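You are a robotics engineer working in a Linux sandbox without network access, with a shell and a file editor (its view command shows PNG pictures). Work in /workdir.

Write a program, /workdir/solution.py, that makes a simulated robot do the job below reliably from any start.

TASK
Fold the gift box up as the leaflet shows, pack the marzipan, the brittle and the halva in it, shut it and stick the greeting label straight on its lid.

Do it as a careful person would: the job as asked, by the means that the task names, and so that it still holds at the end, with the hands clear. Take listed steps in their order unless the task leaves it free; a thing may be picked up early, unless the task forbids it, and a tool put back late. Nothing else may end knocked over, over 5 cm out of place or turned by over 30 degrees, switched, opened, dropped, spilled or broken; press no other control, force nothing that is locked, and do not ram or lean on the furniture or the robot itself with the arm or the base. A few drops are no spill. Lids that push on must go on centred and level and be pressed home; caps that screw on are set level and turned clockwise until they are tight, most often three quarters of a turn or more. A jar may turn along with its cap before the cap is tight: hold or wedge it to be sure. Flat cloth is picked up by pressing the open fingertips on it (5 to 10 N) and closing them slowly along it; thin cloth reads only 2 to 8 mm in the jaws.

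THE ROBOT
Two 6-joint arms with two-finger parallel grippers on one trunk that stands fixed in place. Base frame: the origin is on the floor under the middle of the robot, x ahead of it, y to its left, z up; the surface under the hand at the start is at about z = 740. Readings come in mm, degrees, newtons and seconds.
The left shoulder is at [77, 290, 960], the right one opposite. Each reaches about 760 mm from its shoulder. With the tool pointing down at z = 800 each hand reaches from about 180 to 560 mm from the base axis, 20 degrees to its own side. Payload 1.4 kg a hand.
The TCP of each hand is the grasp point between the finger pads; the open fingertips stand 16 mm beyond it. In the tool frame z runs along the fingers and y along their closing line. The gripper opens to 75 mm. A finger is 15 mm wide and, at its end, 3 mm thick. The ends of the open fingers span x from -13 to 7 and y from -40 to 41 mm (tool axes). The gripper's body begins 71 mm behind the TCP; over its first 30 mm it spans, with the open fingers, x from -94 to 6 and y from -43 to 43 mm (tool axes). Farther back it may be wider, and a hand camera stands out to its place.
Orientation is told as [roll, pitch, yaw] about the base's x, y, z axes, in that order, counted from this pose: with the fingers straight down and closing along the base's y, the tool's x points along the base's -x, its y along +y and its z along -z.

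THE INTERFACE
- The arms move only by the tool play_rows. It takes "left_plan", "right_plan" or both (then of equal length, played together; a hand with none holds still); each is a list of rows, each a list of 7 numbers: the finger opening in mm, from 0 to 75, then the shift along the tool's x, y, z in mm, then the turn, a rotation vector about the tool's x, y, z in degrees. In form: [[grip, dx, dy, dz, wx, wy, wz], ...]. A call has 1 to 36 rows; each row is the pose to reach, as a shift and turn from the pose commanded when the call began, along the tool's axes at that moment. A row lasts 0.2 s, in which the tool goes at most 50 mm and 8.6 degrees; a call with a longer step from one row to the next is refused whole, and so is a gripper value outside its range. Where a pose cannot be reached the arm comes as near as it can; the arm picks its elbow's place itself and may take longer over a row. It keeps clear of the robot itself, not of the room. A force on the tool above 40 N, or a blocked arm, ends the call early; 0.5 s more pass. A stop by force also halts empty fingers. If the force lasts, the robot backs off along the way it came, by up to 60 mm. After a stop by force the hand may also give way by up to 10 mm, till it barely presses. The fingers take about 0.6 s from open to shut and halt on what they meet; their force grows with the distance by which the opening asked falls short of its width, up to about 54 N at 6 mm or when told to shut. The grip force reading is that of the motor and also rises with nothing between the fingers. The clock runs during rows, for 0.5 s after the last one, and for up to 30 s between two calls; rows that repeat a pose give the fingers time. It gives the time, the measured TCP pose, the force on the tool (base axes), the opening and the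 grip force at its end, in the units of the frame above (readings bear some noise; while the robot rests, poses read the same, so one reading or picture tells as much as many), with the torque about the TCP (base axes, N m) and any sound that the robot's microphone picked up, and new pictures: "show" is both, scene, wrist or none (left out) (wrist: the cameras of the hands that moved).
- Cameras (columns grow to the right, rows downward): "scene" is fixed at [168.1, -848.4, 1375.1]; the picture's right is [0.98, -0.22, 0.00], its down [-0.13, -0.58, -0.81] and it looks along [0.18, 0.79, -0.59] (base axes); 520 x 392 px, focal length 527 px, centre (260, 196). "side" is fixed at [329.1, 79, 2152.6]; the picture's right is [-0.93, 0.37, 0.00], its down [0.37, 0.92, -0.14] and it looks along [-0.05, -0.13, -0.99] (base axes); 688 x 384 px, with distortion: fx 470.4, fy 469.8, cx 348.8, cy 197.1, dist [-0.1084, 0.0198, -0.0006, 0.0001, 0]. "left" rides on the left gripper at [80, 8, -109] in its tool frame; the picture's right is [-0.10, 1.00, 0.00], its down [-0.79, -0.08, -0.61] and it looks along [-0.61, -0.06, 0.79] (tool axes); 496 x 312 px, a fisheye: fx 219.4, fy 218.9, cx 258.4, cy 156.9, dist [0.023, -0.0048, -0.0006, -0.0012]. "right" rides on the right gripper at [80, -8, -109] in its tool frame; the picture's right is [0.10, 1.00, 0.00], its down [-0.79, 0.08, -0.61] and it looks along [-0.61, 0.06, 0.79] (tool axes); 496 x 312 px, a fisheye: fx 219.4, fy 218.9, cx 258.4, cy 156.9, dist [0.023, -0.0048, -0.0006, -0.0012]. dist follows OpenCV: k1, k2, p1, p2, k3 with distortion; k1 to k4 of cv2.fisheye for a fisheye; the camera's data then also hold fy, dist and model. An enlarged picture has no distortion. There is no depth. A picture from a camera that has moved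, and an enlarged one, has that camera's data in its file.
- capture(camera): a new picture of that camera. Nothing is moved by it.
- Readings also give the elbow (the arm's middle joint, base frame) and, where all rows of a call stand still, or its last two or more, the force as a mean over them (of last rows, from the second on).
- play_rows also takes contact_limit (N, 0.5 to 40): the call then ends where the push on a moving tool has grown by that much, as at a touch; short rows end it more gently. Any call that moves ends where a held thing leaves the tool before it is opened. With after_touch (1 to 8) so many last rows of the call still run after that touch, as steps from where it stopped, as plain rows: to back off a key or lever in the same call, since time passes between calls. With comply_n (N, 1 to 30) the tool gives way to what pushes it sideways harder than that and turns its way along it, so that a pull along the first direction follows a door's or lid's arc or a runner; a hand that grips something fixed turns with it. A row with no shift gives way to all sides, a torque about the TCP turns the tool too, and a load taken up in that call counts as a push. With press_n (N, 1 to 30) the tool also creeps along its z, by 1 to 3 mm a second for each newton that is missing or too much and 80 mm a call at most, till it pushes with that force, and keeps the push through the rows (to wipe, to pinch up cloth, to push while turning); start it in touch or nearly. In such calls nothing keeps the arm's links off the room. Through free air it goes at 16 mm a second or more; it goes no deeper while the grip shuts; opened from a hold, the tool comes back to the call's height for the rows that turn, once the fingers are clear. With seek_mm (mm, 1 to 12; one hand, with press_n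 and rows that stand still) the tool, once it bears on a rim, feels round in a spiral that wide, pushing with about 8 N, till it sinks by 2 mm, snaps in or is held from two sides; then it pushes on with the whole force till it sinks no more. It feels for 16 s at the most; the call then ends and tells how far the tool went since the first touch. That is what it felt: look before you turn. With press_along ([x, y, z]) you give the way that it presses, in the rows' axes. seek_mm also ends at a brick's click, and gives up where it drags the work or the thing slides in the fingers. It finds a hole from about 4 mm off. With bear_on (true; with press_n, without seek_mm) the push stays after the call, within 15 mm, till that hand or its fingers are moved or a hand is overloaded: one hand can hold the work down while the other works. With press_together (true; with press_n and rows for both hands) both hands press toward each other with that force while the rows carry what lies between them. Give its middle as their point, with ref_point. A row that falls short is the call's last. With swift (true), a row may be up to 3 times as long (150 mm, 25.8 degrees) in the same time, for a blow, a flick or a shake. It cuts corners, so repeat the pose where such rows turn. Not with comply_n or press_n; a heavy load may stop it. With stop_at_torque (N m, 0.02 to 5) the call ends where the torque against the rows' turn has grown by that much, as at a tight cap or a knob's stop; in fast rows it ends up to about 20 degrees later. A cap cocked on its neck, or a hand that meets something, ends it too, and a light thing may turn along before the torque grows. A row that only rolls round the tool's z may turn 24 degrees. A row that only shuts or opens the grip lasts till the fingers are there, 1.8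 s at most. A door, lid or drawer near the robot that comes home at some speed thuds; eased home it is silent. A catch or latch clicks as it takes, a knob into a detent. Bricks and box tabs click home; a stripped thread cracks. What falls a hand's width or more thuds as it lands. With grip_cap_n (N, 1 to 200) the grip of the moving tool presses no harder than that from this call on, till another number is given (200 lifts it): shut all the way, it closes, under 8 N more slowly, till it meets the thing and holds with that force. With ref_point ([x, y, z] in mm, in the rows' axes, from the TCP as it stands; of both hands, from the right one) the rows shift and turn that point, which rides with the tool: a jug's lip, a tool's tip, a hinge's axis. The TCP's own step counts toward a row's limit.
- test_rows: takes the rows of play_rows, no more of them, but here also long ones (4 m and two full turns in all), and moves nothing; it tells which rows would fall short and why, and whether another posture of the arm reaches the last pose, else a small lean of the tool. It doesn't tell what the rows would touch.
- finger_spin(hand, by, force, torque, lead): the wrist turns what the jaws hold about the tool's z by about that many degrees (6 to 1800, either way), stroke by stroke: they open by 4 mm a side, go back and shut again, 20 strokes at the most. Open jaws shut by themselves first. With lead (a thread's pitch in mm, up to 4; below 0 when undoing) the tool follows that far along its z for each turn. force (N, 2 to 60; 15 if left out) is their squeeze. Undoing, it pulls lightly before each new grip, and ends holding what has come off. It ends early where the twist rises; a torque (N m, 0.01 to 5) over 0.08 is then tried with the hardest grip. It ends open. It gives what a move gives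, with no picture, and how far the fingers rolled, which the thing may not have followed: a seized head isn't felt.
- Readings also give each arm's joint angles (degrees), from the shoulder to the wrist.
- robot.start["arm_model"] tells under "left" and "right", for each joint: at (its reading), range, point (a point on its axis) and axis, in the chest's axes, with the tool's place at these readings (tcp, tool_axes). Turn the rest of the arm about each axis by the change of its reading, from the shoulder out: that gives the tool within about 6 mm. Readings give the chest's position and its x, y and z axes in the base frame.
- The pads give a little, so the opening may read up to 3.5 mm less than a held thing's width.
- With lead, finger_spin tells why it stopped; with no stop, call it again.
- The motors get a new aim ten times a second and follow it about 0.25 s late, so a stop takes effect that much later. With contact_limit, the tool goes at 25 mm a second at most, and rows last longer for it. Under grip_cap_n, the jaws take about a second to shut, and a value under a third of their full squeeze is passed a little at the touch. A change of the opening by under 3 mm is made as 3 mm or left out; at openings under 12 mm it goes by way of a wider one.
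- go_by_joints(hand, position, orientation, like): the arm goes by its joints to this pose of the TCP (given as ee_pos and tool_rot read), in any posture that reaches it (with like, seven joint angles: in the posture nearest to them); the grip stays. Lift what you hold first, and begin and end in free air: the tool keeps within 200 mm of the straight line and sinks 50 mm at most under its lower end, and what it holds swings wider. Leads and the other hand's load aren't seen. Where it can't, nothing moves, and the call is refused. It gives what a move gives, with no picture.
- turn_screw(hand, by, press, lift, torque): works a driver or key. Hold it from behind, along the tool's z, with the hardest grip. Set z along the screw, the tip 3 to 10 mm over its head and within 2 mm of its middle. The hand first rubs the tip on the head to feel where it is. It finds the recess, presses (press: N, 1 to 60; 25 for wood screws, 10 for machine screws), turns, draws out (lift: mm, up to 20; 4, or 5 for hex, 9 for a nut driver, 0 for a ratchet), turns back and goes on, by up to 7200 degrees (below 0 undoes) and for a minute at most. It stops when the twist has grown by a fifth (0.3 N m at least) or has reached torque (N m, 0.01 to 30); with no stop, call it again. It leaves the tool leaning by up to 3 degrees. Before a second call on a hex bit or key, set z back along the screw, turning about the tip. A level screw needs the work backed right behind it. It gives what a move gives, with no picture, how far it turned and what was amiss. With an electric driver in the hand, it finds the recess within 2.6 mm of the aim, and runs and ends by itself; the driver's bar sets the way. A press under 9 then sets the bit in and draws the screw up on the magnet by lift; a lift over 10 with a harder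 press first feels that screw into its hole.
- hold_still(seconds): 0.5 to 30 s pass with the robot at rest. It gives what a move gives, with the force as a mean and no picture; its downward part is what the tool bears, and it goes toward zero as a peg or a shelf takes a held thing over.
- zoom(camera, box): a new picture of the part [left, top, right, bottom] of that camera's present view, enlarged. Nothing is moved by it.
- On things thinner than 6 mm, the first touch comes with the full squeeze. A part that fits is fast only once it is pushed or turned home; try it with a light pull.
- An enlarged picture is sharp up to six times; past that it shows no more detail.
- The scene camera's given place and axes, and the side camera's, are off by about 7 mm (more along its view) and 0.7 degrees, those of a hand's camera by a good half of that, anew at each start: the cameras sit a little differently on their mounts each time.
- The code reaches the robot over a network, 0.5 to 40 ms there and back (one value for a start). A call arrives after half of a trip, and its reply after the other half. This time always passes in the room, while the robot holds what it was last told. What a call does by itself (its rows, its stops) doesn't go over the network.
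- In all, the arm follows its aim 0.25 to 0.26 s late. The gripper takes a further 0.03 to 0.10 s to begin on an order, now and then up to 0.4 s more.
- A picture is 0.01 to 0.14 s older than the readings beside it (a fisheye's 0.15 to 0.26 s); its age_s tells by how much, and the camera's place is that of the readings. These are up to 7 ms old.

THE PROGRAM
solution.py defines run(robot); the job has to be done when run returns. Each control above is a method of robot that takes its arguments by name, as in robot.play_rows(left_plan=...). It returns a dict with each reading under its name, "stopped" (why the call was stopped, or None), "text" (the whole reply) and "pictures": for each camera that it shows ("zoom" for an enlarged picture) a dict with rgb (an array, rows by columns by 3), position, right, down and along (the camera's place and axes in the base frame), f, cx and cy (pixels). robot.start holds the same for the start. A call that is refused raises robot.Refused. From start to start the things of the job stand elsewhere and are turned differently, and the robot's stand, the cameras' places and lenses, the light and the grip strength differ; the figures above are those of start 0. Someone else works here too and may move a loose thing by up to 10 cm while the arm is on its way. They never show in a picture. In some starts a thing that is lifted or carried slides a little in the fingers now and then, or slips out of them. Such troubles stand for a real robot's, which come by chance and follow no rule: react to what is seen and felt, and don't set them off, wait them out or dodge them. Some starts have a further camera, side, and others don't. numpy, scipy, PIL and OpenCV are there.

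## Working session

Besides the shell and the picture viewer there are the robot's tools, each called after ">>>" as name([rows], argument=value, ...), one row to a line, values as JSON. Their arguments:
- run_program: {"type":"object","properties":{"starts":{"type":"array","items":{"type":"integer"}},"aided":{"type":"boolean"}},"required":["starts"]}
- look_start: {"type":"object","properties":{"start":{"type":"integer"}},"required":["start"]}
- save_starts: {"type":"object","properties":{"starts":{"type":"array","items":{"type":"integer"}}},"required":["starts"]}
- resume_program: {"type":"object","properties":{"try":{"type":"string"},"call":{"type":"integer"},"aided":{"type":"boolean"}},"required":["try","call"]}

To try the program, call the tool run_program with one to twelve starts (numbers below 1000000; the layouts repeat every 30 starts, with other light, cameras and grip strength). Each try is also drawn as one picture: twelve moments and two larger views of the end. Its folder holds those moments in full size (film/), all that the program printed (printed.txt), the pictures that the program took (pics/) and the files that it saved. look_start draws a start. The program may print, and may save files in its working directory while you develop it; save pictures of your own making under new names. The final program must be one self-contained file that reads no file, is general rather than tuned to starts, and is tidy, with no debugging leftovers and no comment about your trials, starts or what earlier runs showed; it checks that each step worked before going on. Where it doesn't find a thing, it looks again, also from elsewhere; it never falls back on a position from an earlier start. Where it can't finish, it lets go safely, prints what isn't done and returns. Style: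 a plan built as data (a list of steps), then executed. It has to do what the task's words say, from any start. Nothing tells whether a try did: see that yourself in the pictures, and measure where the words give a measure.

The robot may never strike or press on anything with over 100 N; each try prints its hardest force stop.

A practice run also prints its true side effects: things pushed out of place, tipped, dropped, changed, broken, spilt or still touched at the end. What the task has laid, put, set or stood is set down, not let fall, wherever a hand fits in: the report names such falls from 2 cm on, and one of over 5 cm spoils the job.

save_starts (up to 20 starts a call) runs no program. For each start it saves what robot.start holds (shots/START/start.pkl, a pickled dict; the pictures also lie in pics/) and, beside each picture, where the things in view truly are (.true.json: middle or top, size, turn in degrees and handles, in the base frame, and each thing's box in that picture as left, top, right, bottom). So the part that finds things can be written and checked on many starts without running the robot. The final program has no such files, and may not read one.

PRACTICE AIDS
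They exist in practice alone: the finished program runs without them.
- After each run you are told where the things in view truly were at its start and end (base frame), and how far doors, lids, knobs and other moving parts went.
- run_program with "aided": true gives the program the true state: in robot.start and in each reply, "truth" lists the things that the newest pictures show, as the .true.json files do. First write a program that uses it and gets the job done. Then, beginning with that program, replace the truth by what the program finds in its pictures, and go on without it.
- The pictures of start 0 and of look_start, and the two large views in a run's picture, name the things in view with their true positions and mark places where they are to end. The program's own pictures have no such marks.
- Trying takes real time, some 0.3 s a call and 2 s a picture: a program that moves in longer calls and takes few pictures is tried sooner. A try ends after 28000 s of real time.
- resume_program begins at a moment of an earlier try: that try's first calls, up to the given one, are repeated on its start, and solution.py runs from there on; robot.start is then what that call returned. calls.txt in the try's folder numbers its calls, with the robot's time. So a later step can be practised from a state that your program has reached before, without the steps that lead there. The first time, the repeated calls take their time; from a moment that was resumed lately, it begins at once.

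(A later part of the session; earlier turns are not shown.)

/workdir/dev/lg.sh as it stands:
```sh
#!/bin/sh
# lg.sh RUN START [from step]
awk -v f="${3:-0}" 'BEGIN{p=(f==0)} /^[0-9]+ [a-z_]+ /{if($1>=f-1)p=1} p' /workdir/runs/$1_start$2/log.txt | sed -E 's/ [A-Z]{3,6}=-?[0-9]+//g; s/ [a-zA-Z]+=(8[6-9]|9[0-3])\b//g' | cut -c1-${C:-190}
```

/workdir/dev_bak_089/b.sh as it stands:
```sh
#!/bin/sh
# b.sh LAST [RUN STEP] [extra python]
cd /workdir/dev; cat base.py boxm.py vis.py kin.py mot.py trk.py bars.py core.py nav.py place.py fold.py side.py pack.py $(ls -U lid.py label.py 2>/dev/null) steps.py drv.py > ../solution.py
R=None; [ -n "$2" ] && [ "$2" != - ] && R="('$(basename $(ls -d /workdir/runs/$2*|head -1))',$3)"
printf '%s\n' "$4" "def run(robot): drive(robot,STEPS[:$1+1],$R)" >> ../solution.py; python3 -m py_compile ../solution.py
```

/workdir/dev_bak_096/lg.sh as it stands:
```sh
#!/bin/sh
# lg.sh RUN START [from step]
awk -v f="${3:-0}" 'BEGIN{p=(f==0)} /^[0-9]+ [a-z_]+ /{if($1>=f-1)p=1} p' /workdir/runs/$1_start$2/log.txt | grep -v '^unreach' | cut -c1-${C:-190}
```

>>> run_program(starts=[2,4,6,9,12,28], aided=true)

```text
start 2: the program ran to its end; ended at 267 s after 138 calls; force stops 0; side effects: eid box is still touched; picture: runs/114_start2/film.png
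truly, at the start (base frame, mm): gift box middle [274.0, 2.0, 741.0], turned -118.0 degrees; marzipan middle [409.0, 416.0, 757.0], turned -167.0 degrees; gift box inside top [278.0, 1.0, 743.0], turned -118.0 degrees; brittle middle [433.0, 337.0, 756.0], turned -163.0 degrees; halva middle [457.0, 259.0, 757.0], turned -159.0 degrees; greeting label middle [330.0, -393.0, 815.0], turned -87.0 degrees; gift box right outer wall middle [214.0, -113.0, 741.0], turned to 0.0 degrees (shut 90.0, open 0.0); gift box back wall middle [357.0, -41.0, 741.0], turned to -0.0 degrees (shut 90.0, open 0.0); gift box right back ear middle [298.0, -149.0, 741.0], turned to 0.0 degrees (shut 90.0, open 0.0); gift box front wall middle [192.0, 46.0, 741.0], turned to 0.0 degrees (shut 90.0, open 0.0); gift box right wall top middle [197.0, -144.0, 741.0], turned to 0.0 degrees (shut 90.0, open 0.0); gift box right front ear middle [136.0, -63.0, 741.0], turned to -0.0 degrees (shut 90.0, open 0.0); gift box right inner wall middle [181.0, -174.0, 741.0], turned to 0.0 degrees (shut 90.0, open 0.0); gift box left inner wall middle [367.0, 179.0, 741.0], turned to 0.0 degrees (shut 90.0, open 0.0); gift box left front ear middle [250.0, 153.0, 741.0], turned to -0.0 degrees (shut 90.0, open 0.0); gift box left outer wall middle [335.0, 117.0, 741.0], turned to 0.0 degrees (shut 90.0, open 0.0)
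truly, at the end (base frame, mm): gift box middle [401.0, -71.0, 741.0], turned -96.0 degrees; marzipan middle [409.0, 416.0, 757.0], turned -167.0 degrees; gift box inside top [405.0, -72.0, 743.0], turned -96.0 degrees; brittle middle [433.0, 337.0, 756.0], turned -163.0 degrees; halva middle [457.0, 259.0, 757.0], turned -159.0 degrees; greeting label middle [330.0, -393.0, 815.0], turned -87.0 degrees; gift box back wall middle [468.0, -79.0, 772.0], turned to 78.1 degrees (shut 90.0, open 0.0); gift box front wall middle [309.0, -61.0, 742.0], turned to 1.1 degrees (shut 90.0, open 0.0); gift box right front ear middle [296.0, -183.0, 743.0], turned to 0.9 degrees (shut 90.0, open 0.0); gift box left back ear middle [476.0, 43.0, 772.0], turned to 12.3 degrees (shut 90.0, open 0.0); gift box left outer wall middle [415.0, 58.0, 742.0], turned to 0.2 degrees (shut 90.0, open 0.0); gift box lid middle [487.0, -81.0, 862.0], turned to -0.0 degrees (shut 90.0, open 0.0); gift box left wall top middle [419.0, 93.0, 742.0], turned to 0.2 degrees (shut 90.0, open 0.0); gift box left front ear middle [323.0, 61.0, 743.0], turned to 1.0 degrees (shut 90.0, open 0.0); gift box left lid wing middle [499.0, 29.0, 863.0], turned to 0.1 degrees (shut 90.0, open 0.0); gift box right back ear middle [452.0, -200.0, 771.0], turned to 4.5 degrees (shut 90.0, open 0.0)
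truly, parts that move: gift box right outer wall turns from 90 (shut) to 0 (open) degrees: 0 at the start, 0 to 2.1 on the way, 0 at the end; gift box back wall turns from 90 (shut) to 0 (open) degrees: -0 at the start, -0 to 138.9 on the way, 78.1 at the end; gift box right back ear turns from 90 (shut) to 0 (open) degrees: 0 at the start, 0 to 58.6 on the way, 4.5 at the end; gift box front wall turns from 90 (shut) to 0 (open) degrees: 0 at the start, 0 to 1.3 on the way, 1.1 at the end; gift box right wall top turns from 90 (shut) to 0 (open) degrees: 0 at the start, 0 to 1 on the way, 1 at the end; gift box right front ear turns from 90 (shut) to 0 (open) degrees: -0 at the start, -0 to 1 on the way, 0.9 at the end; gift box right inner wall turns from 90 (shut) to 0 (open) degrees: 0 at the start, 0 to 1.3 on the way, 1.1 at the end; gift box left inner wall turns from 90 (shut) to 0 (open) degrees: 0 at the start, 0 to 0.1 on the way, 0.1 at the end
END 10recover 138 ['7lift_front@95', '9lift_front@135']

start 4: the program ran to its end; ended at 236 s after 128 calls; force stops 2, the hardest at 40 N; side effects: eid box is still touched; picture: runs/114_start4/film.png
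truly, at the start (base frame, mm): gift box middle [397.0, -82.0, 741.0], turned -120.0 degrees; marzipan middle [347.0, 191.0, 757.0], turned -75.0 degrees; gift box inside top [401.0, -84.0, 743.0], turned -120.0 degrees; brittle middle [425.0, 217.0, 756.0], turned -71.0 degrees; halva middle [503.0, 244.0, 757.0], turned -67.0 degrees; greeting label middle [511.0, -388.0, 815.0], turned -97.0 degrees; sweets board middle [425.0, 217.0, 744.0], turned -71.0 degrees; gift box left front ear middle [380.0, 70.0, 741.0], turned to -0.0 degrees (shut 90.0, open 0.0); gift box left inner wall middle [498.0, 90.0, 741.0], turned to 0.0 degrees (shut 90.0, open 0.0); gift box left wall top middle [480.0, 60.0, 741.0], turned to 0.0 degrees (shut 90.0, open 0.0); gift box left outer wall middle [463.0, 30.0, 741.0], turned to 0.0 degrees (shut 90.0, open 0.0); gift box front wall middle [317.0, -35.0, 741.0], turned to 0.0 degrees (shut 90.0, open 0.0); gift box right inner wall middle [297.0, -254.0, 741.0], turned to 0.0 degrees (shut 90.0, open 0.0); gift box left back ear middle [538.0, -23.0, 741.0], turned to 0.0 degrees (shut 90.0, open 0.0); gift box right wall top middle [314.0, -224.0, 741.0], turned to 0.0 degrees (shut 90.0, open 0.0); label feeder middle [551.0, -392.0, 777.0], turned -97.0 degrees
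truly, at the end (base frame, mm): gift box middle [409.0, -106.0, 741.0], turned -72.0 degrees; marzipan middle [346.0, 194.0, 757.0], turned -76.0 degrees; gift box inside top [413.0, -105.0, 743.0], turned -72.0 degrees; brittle middle [424.0, 219.0, 756.0], turned -72.0 degrees; halva middle [502.0, 245.0, 757.0], turned -68.0 degrees; greeting label middle [512.0, -386.0, 815.0], turned -98.0 degrees; gift box front wall middle [323.0, -135.0, 754.0], turned to 23.3 degrees (shut 90.0, open 0.0); gift box back wall middle [476.0, -84.0, 772.0], turned to 72.7 degrees (shut 90.0, open 0.0); gift box left outer wall middle [368.0, 17.0, 742.0], turned to 0.2 degrees (shut 90.0, open 0.0); gift box left back ear middle [435.0, 31.0, 771.0], turned to 7.0 degrees (shut 90.0, open 0.0); gift box right front ear middle [363.0, -250.0, 754.0], turned to 0.8 degrees (shut 90.0, open 0.0); gift box left wall top middle [357.0, 50.0, 742.0], turned to -0.1 degrees (shut 90.0, open 0.0); gift box lid middle [502.0, -76.0, 859.0], turned to 0.2 degrees (shut 90.0, open 0.0); gift box left front ear middle [286.0, -18.0, 754.0], turned to 0.9 degrees (shut 90.0, open 0.0); gift box left lid wing middle [468.0, 29.0, 860.0], turned to -0.1 degrees (shut 90.0, open 0.0); gift box right outer wall middle [450.0, -230.0, 742.0], turned to 0.2 degrees (shut 90.0, open 0.0)
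truly, parts that move: gift box left front ear turns from 90 (shut) to 0 (open) degrees: -0 at the start, -0 to 1 on the way, 0.9 at the end; gift box left inner wall turns from 90 (shut) to 0 (open) degrees: 0 at the start, 0 to 0.2 on the way, 0.2 at the end; gift box left wall top turns from 90 (shut) to 0 (open) degrees: 0 at the start, -0.1 to 0.3 on the way, -0.1 at the end; gift box left outer wall turns from 90 (shut) to 0 (open) degrees: 0 at the start, 0 to 1.3 on the way, 0.2 at the end; gift box front wall turns from 90 (shut) to 0 (open) degrees: 0 at the start, 0 to 43 on the way, 23.3 at the end; gift box right inner wall turns from 90 (shut) to 0 (open) degrees: 0 at the start, 0 to 0.3 on the way, 0.3 at the end; gift box left back ear turns from 90 (shut) to 0 (open) degrees: 0 at the start, 0 to 69.4 on the way, 7 at the end; gift box right wall top turns from 90 (shut) to 0 (open) degrees: 0 at the start, 0 to 1.3 on the way, 0.7 at the end
END 12recover 128 ['8crease_front@106', '11crease_front@125']

start 6: the program ran to its end; ended at 239 s after 131 calls; force stops 1, the hardest at 40 N; side effects: none; picture: runs/114_start6/film.png
truly, at the start (base frame, mm): gift box middle [304.0, 100.0, 741.0], turned -58.0 degrees; marzipan middle [520.0, 433.0, 757.0], turned 88.0 degrees; gift box inside top [308.0, 102.0, 743.0], turned -58.0 degrees; brittle middle [438.0, 430.0, 756.0], turned 92.0 degrees; halva middle [356.0, 426.0, 757.0], turned 96.0 degrees; greeting label middle [412.0, -290.0, 815.0], turned -85.0 degrees; gift box front wall middle [226.0, 50.0, 741.0], turned to 0.0 degrees (shut 90.0, open 0.0); gift box right front ear middle [292.0, -53.0, 741.0], turned to -0.0 degrees (shut 90.0, open 0.0);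 gift box right outer wall middle [374.0, -10.0, 741.0], turned to 0.0 degrees (shut 90.0, open 0.0); gift box right wall top middle [392.0, -40.0, 741.0], turned to 0.0 degrees (shut 90.0, open 0.0); gift box right inner wall middle [411.0, -69.0, 741.0], turned to 0.0 degrees (shut 90.0, open 0.0); gift box back wall middle [383.0, 149.0, 741.0], turned to -0.0 degrees (shut 90.0, open 0.0); gift box right back ear middle [447.0, 45.0, 741.0], turned to 0.0 degrees (shut 90.0, open 0.0); gift box left front ear middle [161.0, 154.0, 741.0], turned to -0.0 degrees (shut 90.0, open 0.0); gift box left outer wall middle [235.0, 210.0, 741.0], turned to 0.0 degrees (shut 90.0, open 0.0); gift box left wall top middle [216.0, 239.0, 741.0], turned to 0.0 degrees (shut 90.0, open 0.0)
truly, at the end (base frame, mm): gift box middle [409.0, 53.0, 741.0], turned -85.0 degrees; marzipan middle [520.0, 433.0, 757.0], turned 88.0 degrees; gift box inside top [413.0, 54.0, 743.0], turned -85.0 degrees; brittle middle [438.0, 430.0, 756.0], turned 92.0 degrees; halva middle [356.0, 426.0, 757.0], turned 96.0 degrees; greeting label middle [412.0, -290.0, 815.0], turned -85.0 degrees; gift box left lid wing middle [489.0, 171.0, 862.0], turned to -1.2 degrees (shut 90.0, open 0.0); gift box right lid wing middle [508.0, -49.0, 862.0], turned to 0.1 degrees (shut 90.0, open 0.0); gift box left front ear middle [333.0, 170.0, 771.0], turned to -1.0 degrees (shut 90.0, open 0.0); gift box right front ear middle [354.0, -74.0, 771.0], turned to -1.0 degrees (shut 90.0, open 0.0); gift box left back ear middle [465.0, 181.0, 771.0], turned to 3.7 degrees (shut 90.0, open 0.0); gift box right back ear middle [482.0, -63.0, 772.0], turned to 11.4 degrees (shut 90.0, open 0.0); gift box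 left wall top middle [395.0, 218.0, 742.0], turned to 0.8 degrees (shut 90.0, open 0.0); gift box left inner wall middle [392.0, 252.0, 743.0], turned to 0.9 degrees (shut 90.0, open 0.0); gift box right wall top middle [423.0, -111.0, 742.0], turned to 0.8 degrees (shut 90.0, open 0.0); gift box left outer wall middle [398.0, 183.0, 742.0], turned to 0.0 degrees (shut 90.0, open 0.0)
truly, parts that move: gift box front wall turns from 90 (shut) to 0 (open) degrees: 0 at the start, 0 to 139.5 on the way, 82.4 at the end; gift box right front ear turns from 90 (shut) to 0 (open) degrees: -0 at the start, -9.7 to 4.5 on the way, -1 at the end; gift box right outer wall turns from 90 (shut) to 0 (open) degrees: 0 at the start, 0 to 3.9 on the way, 0 at the end; gift box right wall top turns from 90 (shut) to 0 (open) degrees: 0 at the start, 0 to 1.3 on the way, 0.8 at the end; gift box right inner wall turns from 90 (shut) to 0 (open) degrees: 0 at the start, 0 to 0.3 on the way, 0.3 at the end; gift box back wall turns from 90 (shut) to 0 (open) degrees: -0 at the start, -0 to 139.3 on the way, 77.1 at the end; gift box right back ear turns from 90 (shut) to 0 (open) degrees: 0 at the start, -5.3 to 60.4 on the way, 11.4 at the end; gift box left front ear turns from 90 (shut) to 0 (open) degrees: -0 at the start, -9.7 to 0.4 on the way, -1 at the end
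END 10crease_front 131 ['7lift_front@93']

start 9: the program ran to its end; ended at 157 s after 94 calls; force stops 0; side effects: none; picture: runs/114_start9/film.png
truly, at the start (base frame, mm): gift box middle [295.0, -152.0, 741.0], turned -67.0 degrees; marzipan middle [382.0, 201.0, 757.0], turned 37.0 degrees; gift box inside top [299.0, -150.0, 743.0], turned -67.0 degrees; brittle middle [328.0, 263.0, 756.0], turned 41.0 degrees; halva middle [275.0, 325.0, 757.0], turned 45.0 degrees; greeting label middle [431.0, -374.0, 815.0], turned -119.0 degrees; gift box back wall middle [381.0, -116.0, 741.0], turned to -0.0 degrees (shut 90.0, open 0.0); gift box right back ear middle [427.0, -229.0, 741.0], turned to 0.0 degrees (shut 90.0, open 0.0); gift box right outer wall middle [345.0, -271.0, 741.0], turned to 0.0 degrees (shut 90.0, open 0.0); gift box lid middle [465.0, -80.0, 741.0], turned to -0.0 degrees (shut 90.0, open 0.0); gift box right wall top middle [359.0, -304.0, 741.0], turned to 0.0 degrees (shut 90.0, open 0.0); gift box front wall middle [210.0, -187.0, 741.0], turned to 0.0 degrees (shut 90.0, open 0.0); gift box right lid wing middle [509.0, -182.0, 741.0], turned to 0.0 degrees (shut 90.0, open 0.0); gift box left back ear middle [333.0, -3.0, 741.0], turned to 0.0 degrees (shut 90.0, open 0.0); gift box right front ear middle [258.0, -300.0, 741.0], turned to -0.0 degrees (shut 90.0, open 0.0); gift box left inner wall middle [218.0, 32.0, 741.0], turned to 0.0 degrees (shut 90.0, open 0.0)
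truly, at the end (base frame, mm): gift box middle [313.0, -77.0, 778.0], turned -72.0 degrees; marzipan middle [408.0, 220.0, 757.0], turned 45.0 degrees; gift box inside top [317.0, -75.0, 777.0], turned -72.0 degrees; brittle middle [346.0, 273.0, 756.0], turned 50.0 degrees; halva middle [284.0, 327.0, 757.0], turned 54.0 degrees; greeting label middle [431.0, -374.0, 815.0], turned -119.0 degrees; gift box left back ear middle [354.0, 60.0, 757.0], turned to 34.0 degrees (shut 90.0, open 0.0); gift box right back ear middle [425.0, -166.0, 755.0], turned to 29.4 degrees (shut 90.0, open 0.0); gift box right lid wing middle [512.0, -129.0, 742.0], turned to 0.1 degrees (shut 90.0, open 0.0); gift box left lid wing middle [445.0, 81.0, 742.0], turned to 1.1 degrees (shut 90.0, open 0.0); gift box left outer wall middle [273.0, 47.0, 778.0], turned to 0.1 degrees (shut 90.0, open 0.0); gift box left wall top middle [263.0, 81.0, 778.0], turned to 0.0 degrees (shut 90.0, open 0.0); gift box right outer wall middle [352.0, -200.0, 778.0], turned to 0.5 degrees (shut 90.0, open 0.0); gift box back wall middle [391.0, -52.0, 742.0], turned to 35.3 degrees (shut 90.0, open 0.0); gift box right wall top middle [363.0, -234.0, 778.0], turned to 0.1 degrees (shut 90.0, open 0.0); gift box lid middle [478.0, -24.0, 742.0], turned to 0.4 degrees (shut 90.0, open 0.0)
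truly, parts that move: gift box back wall turns from 90 (shut) to 0 (open) degrees: -0 at the start, -0 to 83.5 on the way, 35.3 at the end; gift box right back ear turns from 90 (shut) to 0 (open) degrees: 0 at the start, 0 to 58.8 on the way, 29.4 at the end; gift box right outer wall turns from 90 (shut) to 0 (open) degrees: 0 at the start, 0 to 0.8 on the way, 0.5 at the end; gift box lid turns from 90 (shut) to 0 (open) degrees: -0 at the start, -0.7 to 0.7 on the way, 0.4 at the end; gift box right wall top turns from 90 (shut) to 0 (open) degrees: 0 at the start, 0 to 0.1 on the way, 0.1 at the end; gift box front wall turns from 90 (shut) to 0 (open) degrees: 0 at the start, 0 to 0 on the way, 0 at the end; gift box right lid wing turns from 90 (shut) to 0 (open) degrees: 0 at the start, -1.5 to 0.2 on the way, 0.1 at the end; gift box left back ear turns from 90 (shut) to 0 (open) degrees: 0 at the start, 0 to 64.7 on the way, 34 at the end
END 11recover 94 ['6crease_back@59', '10raise_back@91']

start 12: the program ran to its end; ended at 246 s after 126 calls; force stops 0; side effects: none; picture: runs/114_start12/film.png
truly, at the start (base frame, mm): gift box middle [462.0, -98.0, 741.0], turned -119.0 degrees; marzipan middle [439.0, 326.0, 757.0], turned -134.0 degrees; gift box inside top [466.0, -100.0, 743.0], turned -119.0 degrees; brittle middle [501.0, 274.0, 756.0], turned -130.0 degrees; halva middle [564.0, 221.0, 757.0], turned -126.0 degrees; greeting label middle [551.0, -481.0, 815.0], turned -109.0 degrees; gift box right front ear middle [323.0, -160.0, 741.0], turned to -0.0 degrees (shut 90.0, open 0.0); gift box front wall middle [381.0, -53.0, 741.0], turned to 0.0 degrees (shut 90.0, open 0.0); gift box right outer wall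 middle [399.0, -212.0, 741.0], turned to 0.0 degrees (shut 90.0, open 0.0); gift box right wall top middle [382.0, -242.0, 741.0], turned to 0.0 degrees (shut 90.0, open 0.0); gift box right inner wall middle [365.0, -272.0, 741.0], turned to 0.0 degrees (shut 90.0, open 0.0); gift box right back ear middle [483.0, -250.0, 741.0], turned to 0.0 degrees (shut 90.0, open 0.0); gift box left front ear middle [442.0, 53.0, 741.0], turned to -0.0 degrees (shut 90.0, open 0.0); gift box back wall middle [544.0, -144.0, 741.0], turned to -0.0 degrees (shut 90.0, open 0.0); gift box left outer wall middle [526.0, 15.0, 741.0], turned to 0.0 degrees (shut 90.0, open 0.0); gift box left wall top middle [543.0, 45.0, 741.0], turned to 0.0 degrees (shut 90.0, open 0.0)
truly, at the end (base frame, mm): gift box middle [375.0, -51.0, 741.0], turned -91.0 degrees; marzipan middle [439.0, 326.0, 757.0], turned -134.0 degrees; gift box inside top [379.0, -51.0, 743.0], turned -91.0 degrees; brittle middle [501.0, 274.0, 756.0], turned -130.0 degrees; halva middle [564.0, 221.0, 757.0], turned -126.0 degrees; greeting label middle [551.0, -481.0, 815.0], turned -109.0 degrees; gift box right lid wing middle [461.0, -163.0, 863.0], turned to -0.6 degrees (shut 90.0, open 0.0); gift box left lid wing middle [463.0, 58.0, 863.0], turned to 0.1 degrees (shut 90.0, open 0.0); gift box right front ear middle [308.0, -173.0, 771.0], turned to -1.2 degrees (shut 90.0, open 0.0); gift box left front ear middle [310.0, 72.0, 771.0], turned to -1.2 degrees (shut 90.0, open 0.0); gift box left back ear middle [441.0, 70.0, 772.0], turned to 6.4 degrees (shut 90.0, open 0.0); gift box right back ear middle [439.0, -174.0, 771.0], turned to 4.4 degrees (shut 90.0, open 0.0); gift box left wall top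 middle [376.0, 114.0, 742.0], turned to 1.2 degrees (shut 90.0, open 0.0); gift box left inner wall middle [377.0, 148.0, 743.0], turned to 0.2 degrees (shut 90.0, open 0.0); gift box right wall top middle [373.0, -216.0, 742.0], turned to 1.1 degrees (shut 90.0, open 0.0); gift box right inner wall middle [373.0, -250.0, 743.0], turned to 1.1 degrees (shut 90.0, open 0.0)
truly, parts that move: gift box right front ear turns from 90 (shut) to 0 (open) degrees: -0 at the start, -11.4 to 0.9 on the way, -1.2 at the end; gift box front wall turns from 90 (shut) to 0 (open) degrees: 0 at the start, 0 to 140.3 on the way, 82.9 at the end; gift box right outer wall turns from 90 (shut) to 0 (open) degrees: 0 at the start, 0 to 2.3 on the way, 0 at the end; gift box right wall top turns from 90 (shut) to 0 (open) degrees: 0 at the start, 0 to 1.1 on the way, 1.1 at the end; gift box right inner wall turns from 90 (shut) to 0 (open) degrees: 0 at the start, 0 to 1.2 on the way, 1.1 at the end; gift box right back ear turns from 90 (shut) to 0 (open) degrees: 0 at the start, 0 to 59.7 on the way, 4.4 at the end; gift box left front ear turns from 90 (shut) to 0 (open) degrees: -0 at the start, -11.4 to 1.1 on the way, -1.2 at the end; gift box back wall turns from 90 (shut) to 0 (open) degrees: -0 at the start, -0 to 138.6 on the way, 78 at the end
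END 8crease_front 126 []

start 28: the program ran to its end; ended at 243 s after 128 calls; force stops 0; side effects: none; picture: runs/114_start28/film.png
truly, at the start (base frame, mm): gift box middle [329.0, 10.0, 741.0], turned -86.0 degrees; marzipan middle [450.0, 361.0, 757.0], turned -63.0 degrees; gift box inside top [333.0, 10.0, 743.0], turned -86.0 degrees; brittle middle [520.0, 404.0, 756.0], turned -59.0 degrees; halva middle [590.0, 446.0, 757.0], turned -55.0 degrees; greeting label middle [449.0, -299.0, 815.0], turned -61.0 degrees; gift box front wall middle [237.0, 4.0, 741.0], turned to -0.0 degrees (shut 90.0, open 0.0); gift box right front ear middle [246.0, -118.0, 741.0], turned to -0.0 degrees (shut 90.0, open 0.0); gift box right outer wall middle [338.0, -120.0, 741.0], turned to 0.0 degrees (shut 90.0, open 0.0); gift box right wall top middle [341.0, -154.0, 741.0], turned to 0.0 degrees (shut 90.0, open 0.0); gift box right inner wall middle [343.0, -189.0, 741.0], turned to 0.0 degrees (shut 90.0, open 0.0); gift box back wall middle [422.0, 16.0, 741.0], turned to -0.0 degrees (shut 90.0, open 0.0); gift box right back ear middle [429.0, -106.0, 741.0], turned to 0.0 degrees (shut 90.0, open 0.0); gift box left front ear middle [229.0, 126.0, 741.0], turned to -0.0 degrees (shut 90.0, open 0.0); gift box left outer wall middle [320.0, 140.0, 741.0], turned to 0.0 degrees (shut 90.0, open 0.0); gift box left wall top middle [318.0, 174.0, 741.0], turned to 0.0 degrees (shut 90.0, open 0.0)
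truly, at the end (base frame, mm): gift box middle [399.0, 55.0, 741.0], turned -75.0 degrees; marzipan middle [450.0, 361.0, 757.0], turned -63.0 degrees; gift box inside top [403.0, 56.0, 743.0], turned -75.0 degrees; brittle middle [520.0, 404.0, 756.0], turned -59.0 degrees; halva middle [590.0, 446.0, 757.0], turned -55.0 degrees; greeting label middle [449.0, -299.0, 815.0], turned -61.0 degrees; gift box right lid wing middle [516.0, -28.0, 862.0], turned to 0.1 degrees (shut 90.0, open 0.0); gift box left lid wing middle [459.0, 185.0, 862.0], turned to -0.9 degrees (shut 90.0, open 0.0); gift box right front ear middle [366.0, -80.0, 771.0], turned to -1.0 degrees (shut 90.0, open 0.0); gift box left front ear middle [303.0, 156.0, 771.0], turned to -1.0 degrees (shut 90.0, open 0.0); gift box right back ear middle [492.0, -46.0, 772.0], turned to 10.9 degrees (shut 90.0, open 0.0); gift box right wall top middle [441.0, -104.0, 742.0], turned to 0.0 degrees (shut 90.0, open 0.0); gift box right outer wall middle [432.0, -71.0, 742.0], turned to 0.0 degrees (shut 90.0, open 0.0); gift box left back ear middle [431.0, 190.0, 771.0], turned to 5.8 degrees (shut 90.0, open 0.0); gift box right inner wall middle [450.0, -137.0, 742.0], turned to -0.0 degrees (shut 90.0, open 0.0); gift box left wall top middle [357.0, 214.0, 742.0], turned to 0.8 degrees (shut 90.0, open 0.0)
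truly, parts that move: gift box front wall turns from 90 (shut) to 0 (open) degrees: -0 at the start, -0 to 137.5 on the way, 81.2 at the end; gift box right front ear turns from 90 (shut) to 0 (open) degrees: -0 at the start, -5.6 to 4.9 on the way, -1 at the end; gift box right outer wall turns from 90 (shut) to 0 (open) degrees: 0 at the start, -0.2 to 4.9 on the way, 0 at the end; gift box right wall top turns from 90 (shut) to 0 (open) degrees: 0 at the start, 0 to 0.1 on the way, 0 at the end; gift box right inner wall turns from 90 (shut) to 0 (open) degrees: 0 at the start, 0 to 0 on the way, -0 at the end; gift box back wall turns from 90 (shut) to 0 (open) degrees: -0 at the start, -0 to 137.9 on the way, 76.2 at the end; gift box right back ear turns from 90 (shut) to 0 (open) degrees: 0 at the start, -6.6 to 61.5 on the way, 10.9 at the end; gift box left front ear turns from 90 (shut) to 0 (open) degrees: -0 at the start, -5.6 to 1.1 on the way, -1 at the end
END 10crease_front 128 ['7lift_front@97']
```

```bash
cd /workdir; for s in 2 4 6 9 12 28; do echo == $s; C=130 dev/lg.sh 114 $s 3 | tail -n +2 | grep -v floor | head -22; done
```

```text
== 2
3 drag_blank @ 33 274,2,-28,0  
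4 prise_back_ears @ 42 275,3,-28,0  earBL=16 earBR=17
   to 390,-60,0
5 raise_back @ 52 398,-60,-4,2 earBL=64 earBR=53
to left
   held 391,-64,-4 earBR=13 e-2,3,3 e-2,-0,-2
   held 373,-69,-5 back=139 earBL=-5 e-10,-3,-0 e-1,-1,-1
6 crease_back @ 74 399,-69,-6,0 earBL=12 earBR=4
  look#10 r 118 0.41 d12,13,-2
fold the front wall up: the box is not to be made out
8 recover @ 104 400,-71,-6,0 earBL=12 earBR=4
fold the front wall up: the front wall did not lift
== 4
   drag to 292,-139,-5
3 drag_blank @ 48 301,-132,-12,0  
4 prise_back_ears @ 57 301,-134,-11,0  earBL=16 earBR=18
   to 390,-110,20
5 raise_back @ 67 405,-113,21,0 earBL=58 earBR=58
to right
   held 368,-113,14 earBL=5 earBR=-5 e-2,2,-3 e-22,-1,13
   held 375,-101,10 back=138 earBR=-11 earFR=8 outerR=9 e-3,0,-1 e-6,5,7
6 crease_back @ 89 370,-111,11,0 earBL=7
7 lift_front @ 105 375,-112,12,0  back=78 earBL=7 front=22
   HITCH stopped in row 23 (left hand): the force on the tool passed its limit at 40 N (the readings are from after the 311,-157,8
fold the front wall up: stopped in row 23 (left hand): the force on the tool passed its limit at 40 N (the readings are from after
9 recover @ 117 384,-110,15,0 earBL=7
10 lift_front @ 123 385,-111,15,0  back=74 earBL=7 front=21
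   HITCH stopped in row 2 (left hand): the force on the tool passed its limit at 40 N (the readings are from after the  361,-150,7
fold the front wall up: stopped in row 2 (left hand): the force on the tool passed its limit at 40 N (the readings are from after 
== 6
   drag to 274,85,28
3 drag_blank @ 41 284,79,27,0  
4 prise_back_ears @ 50 283,81,26,0  earBL=16 earBR=14
   to 390,50,0
5 raise_back @ 58 406,54,3,0 earBL=55 earBR=60
to right
   held 398,55,0 earBL=15 e1,-1,0 e-6,-1,-1
   held 383,58,2 back=139 earBR=-5 earFR=4 e-1,2,-2 e-6,3,4
6 crease_back @ 80 404,55,3,0 earBR=12
  look#10 r 126 0.69 d-7,11,0 front=2(9)
   HITCH stopped in row 6 (left hand): the force on the tool passed its limit at 40 N (the readings are from after the  270,-6,754
fold the front wall up: stopped in row 6 (left hand): the force on the tool passed its limit at 40 N (the readings are from after 
   HITCH row 6 (row 6: the arm would meet the other arm; short by 16.0 mm and 0.0 degrees) 400,112,800
   HITCH row 1 (row 1: the arm would meet the other arm; short by 34.0 mm and 0.0 degrees) 398,122,814
   HITCH row 1 (row 1: the arm would meet the other arm; short by 28.0 mm and 1.0 degrees) 398,130,829
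   HITCH row 1 (row 1: the arm would meet the other arm; short by 37.0 mm and 1.0 degrees) 398,139,844
   HITCH row 1 (row 1: the arm would meet the other arm; short by 46.0 mm and 1.0 degrees) 398,147,859
   HITCH row 1 (row 1: the arm would meet the other arm; short by 4.0 mm and 1.0 degrees) 270,-6,755
8 recover @ 109 406,55,4,0 earBR=12
9 lift_front @ 120 408,54,5,0  back=77 earBR=12 front=29
   held 409,54,5  back=77 earBR=11 earFL=-10 earFR=-10 front=140 e-5,3,-4 e-4,2,-0
10 crease_front @ 131 409,53,5,0 earBR=11
== 9
   drag to 280,-113,27
3 drag_blank @ 38 278,-117,27,0  
4 prise_back_ears @ 47 277,-118,28,0  earBL=17 earBR=18
   to 390,-100,10
5 raise_back @ 55 385,-91,4,1 earBL=62 earBR=53
to right
fold the back wall up: the ear is not in the jaws
7 recover @ 68 348,-107,15,0 earBL=34 earBR=30
   drag to 333,-89,20
8 drag_blank @ 80 329,-85,20,0 earBL=34 earBR=29
9 prise_back_ears @ 89 341,-77,21,0 earBL=34 earBR=30
   to 390,-100,20
fold the back wall up: an ear is not in the jaws
== 12
unreachable left [518.7  81.3 938.1] [  -2.2  -12.9 -101. ] [ 26.6  60.1  23.   84.5  80.5 -59.3] 11.770732185704283
   drag to 390,-54,-0
unreachable left [509.   38.3 915.1] [  -2.9  -14.  -104.8] [ 30.6  62.7  23.   84.5  77.  -69.6] 3.8085482705882168
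   drag to 391,-39,-2
3 drag_blank @ 55 394,-33,-1,0  
4 prise_back_ears @ 64 395,-33,-1,0  earBL=16 earBR=16
   to 390,-50,0
5 raise_back @ 72 393,-34,-1,1 earBL=58 earBR=56
to left
   held 392,-43,1 earBR=16 e-1,2,3 e-1,1,-3
   held 369,-47,-2 back=139 e-8,-2,1 e-0,1,-1
6 crease_back @ 94 370,-47,-2,0 earBL=6 earBR=4
  look#12 r 116 0.71 d-5,0,-1 front=4(14)
  look#13 r 116 0.65 d-5,0,-1
  look#14 r 180 0.65 d-6,1,-1
7 lift_front @ 115 374,-50,-1,0  back=78 earBL=6 earBR=4 front=37
   held 374,-50,-1  back=78 earBL=6 earBR=4 earFL=-11 earFR=-11 front=140 e-3,5,-3 e-6,4,0
8 crease_front @ 126 375,-51,-1,0 earBL=6 earBR=4
== 28
   drag to 322,28,8
3 drag_blank @ 40 319,33,10,0  
4 prise_back_ears @ 49 319,33,10,0  earBL=16 earBR=14
   to 390,50,10
5 raise_back @ 59 397,50,14,1 earBL=53 earBR=60
to right
   held 385,57,12 earBL=11 e-1,0,-2 e-4,-0,1
   held 361,61,12 back=138 earBR=-7 earFR=5 outerR=5 e-1,1,1 e-10,3,-3
6 crease_back @ 81 390,61,14,0 earBL=6 earBR=11
  look#10 r 131 0.72 d5,4,-1 front=0(10)
  look#11 r 118 0.34 d11,-9,-7
fold the front wall up: the box is not to be made out
8 recover @ 106 396,57,15,0 earBL=6 earBR=11
9 lift_front @ 117 398,56,15,0  back=76 earBL=6 earBR=11 front=32
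   held 399,56,15  back=76 earBL=6 earBR=11 earFL=-6 earFR=-6 front=138 e-5,6,-3 e-7,3,1
10 crease_front @ 128 399,55,15,0 earBL=6 earBR=11
```

```bash
cd /workdir; ls dev; wc -l dev/*.py; cat dev/b.sh; ls runs | tail -20
```

```text
all.py
b.sh
bars.py
base.py
boxm.py
cal.py
cal2.py
cal3.py
calfit.py
core.py
dbg.py
drv.py
dry.py
e1.py
e10.py
e11.py
e12.py
e13.py
e14.py
e15.py
e16.py
e2.py
e3.py
e4.py
e5.py
e6.py
e7.py
e8.py
e9.py
ed.py
fingerfit.py
fold.py
foot.py
geo.py
gfit.py
gfit2.py
gfit3.py
guard_d.pkl
keys.py
kin.py
label.py
lay.py
lg.sh
lib.py
lid.py
mk.sh
mot.py
nav.py
off.py
old_vis.py
ops.py
ortho.py
pack.py
place.py
plan.py
probe.py
sh2.py
show.py
side.py
steps.py
tchk.py
trk.py
vis.py
vv.py
    58 dev/all.py
    56 dev/bars.py
    37 dev/base.py
    62 dev/boxm.py
    22 dev/cal.py
    10 dev/cal2.py
    32 dev/cal3.py
    33 dev/calfit.py
   126 dev/core.py
    66 dev/dbg.py
   106 dev/drv.py
    17 dev/dry.py
    24 dev/e1.py
    27 dev/e10.py
    13 dev/e11.py
    23 dev/e12.py
    18 dev/e13.py
    22 dev/e14.py
    15 dev/e15.py
     9 dev/e16.py
    29 dev/e2.py
    19 dev/e3.py
    24 dev/e4.py
    20 dev/e5.py
    25 dev/e6.py
     6 dev/e7.py
    21 dev/e8.py
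    14 dev/e9.py
     4 dev/ed.py
    43 dev/fingerfit.py
   129 dev/fold.py
    11 dev/foot.py
    53 dev/geo.py
    16 dev/gfit.py
    11 dev/gfit2.py
    27 dev/gfit3.py
    25 dev/keys.py
    31 dev/kin.py
    57 dev/label.py
    11 dev/lay.py
    36 dev/lib.py
    46 dev/lid.py
   124 dev/mot.py
    67 dev/nav.py
    14 dev/off.py
    58 dev/old_vis.py
    33 dev/ops.py
     9 dev/ortho.py
    73 dev/pack.py
    40 dev/place.py
    17 dev/plan.py
    10 dev/probe.py
    17 dev/sh2.py
    17 dev/show.py
    69 dev/side.py
    62 dev/steps.py
    20 dev/tchk.py
   163 dev/trk.py
    30 dev/vis.py
     4 dev/vv.py
  2261 total
#!/bin/sh
# b.sh LASTSTEP [RUN STEP] [extra python]
cd /workdir/dev; cat base.py boxm.py vis.py kin.py mot.py trk.py bars.py core.py nav.py place.py fold.py side.py pack.py lid.py label.py steps.py drv.py > ../solution.py
R=None; [ -n "$2" ] && [ "$2" != - ] && R="('$(basename $(ls -d /workdir/runs/$2*|head -1))',$3)"
printf '%s\n' "LAST='$1'" "$4" "def run(robot): drive(robot,$R)" >> ../solution.py; python3 -m py_compile ../solution.py
dry19_
dry1_
dry20_
dry21_
dry22_
dry23_
dry24_
dry25_
dry26_
dry27_
dry28_
dry29_
dry2_
dry3_
dry4_
dry5_
dry6_
dry7_
dry8_
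dry9_
```

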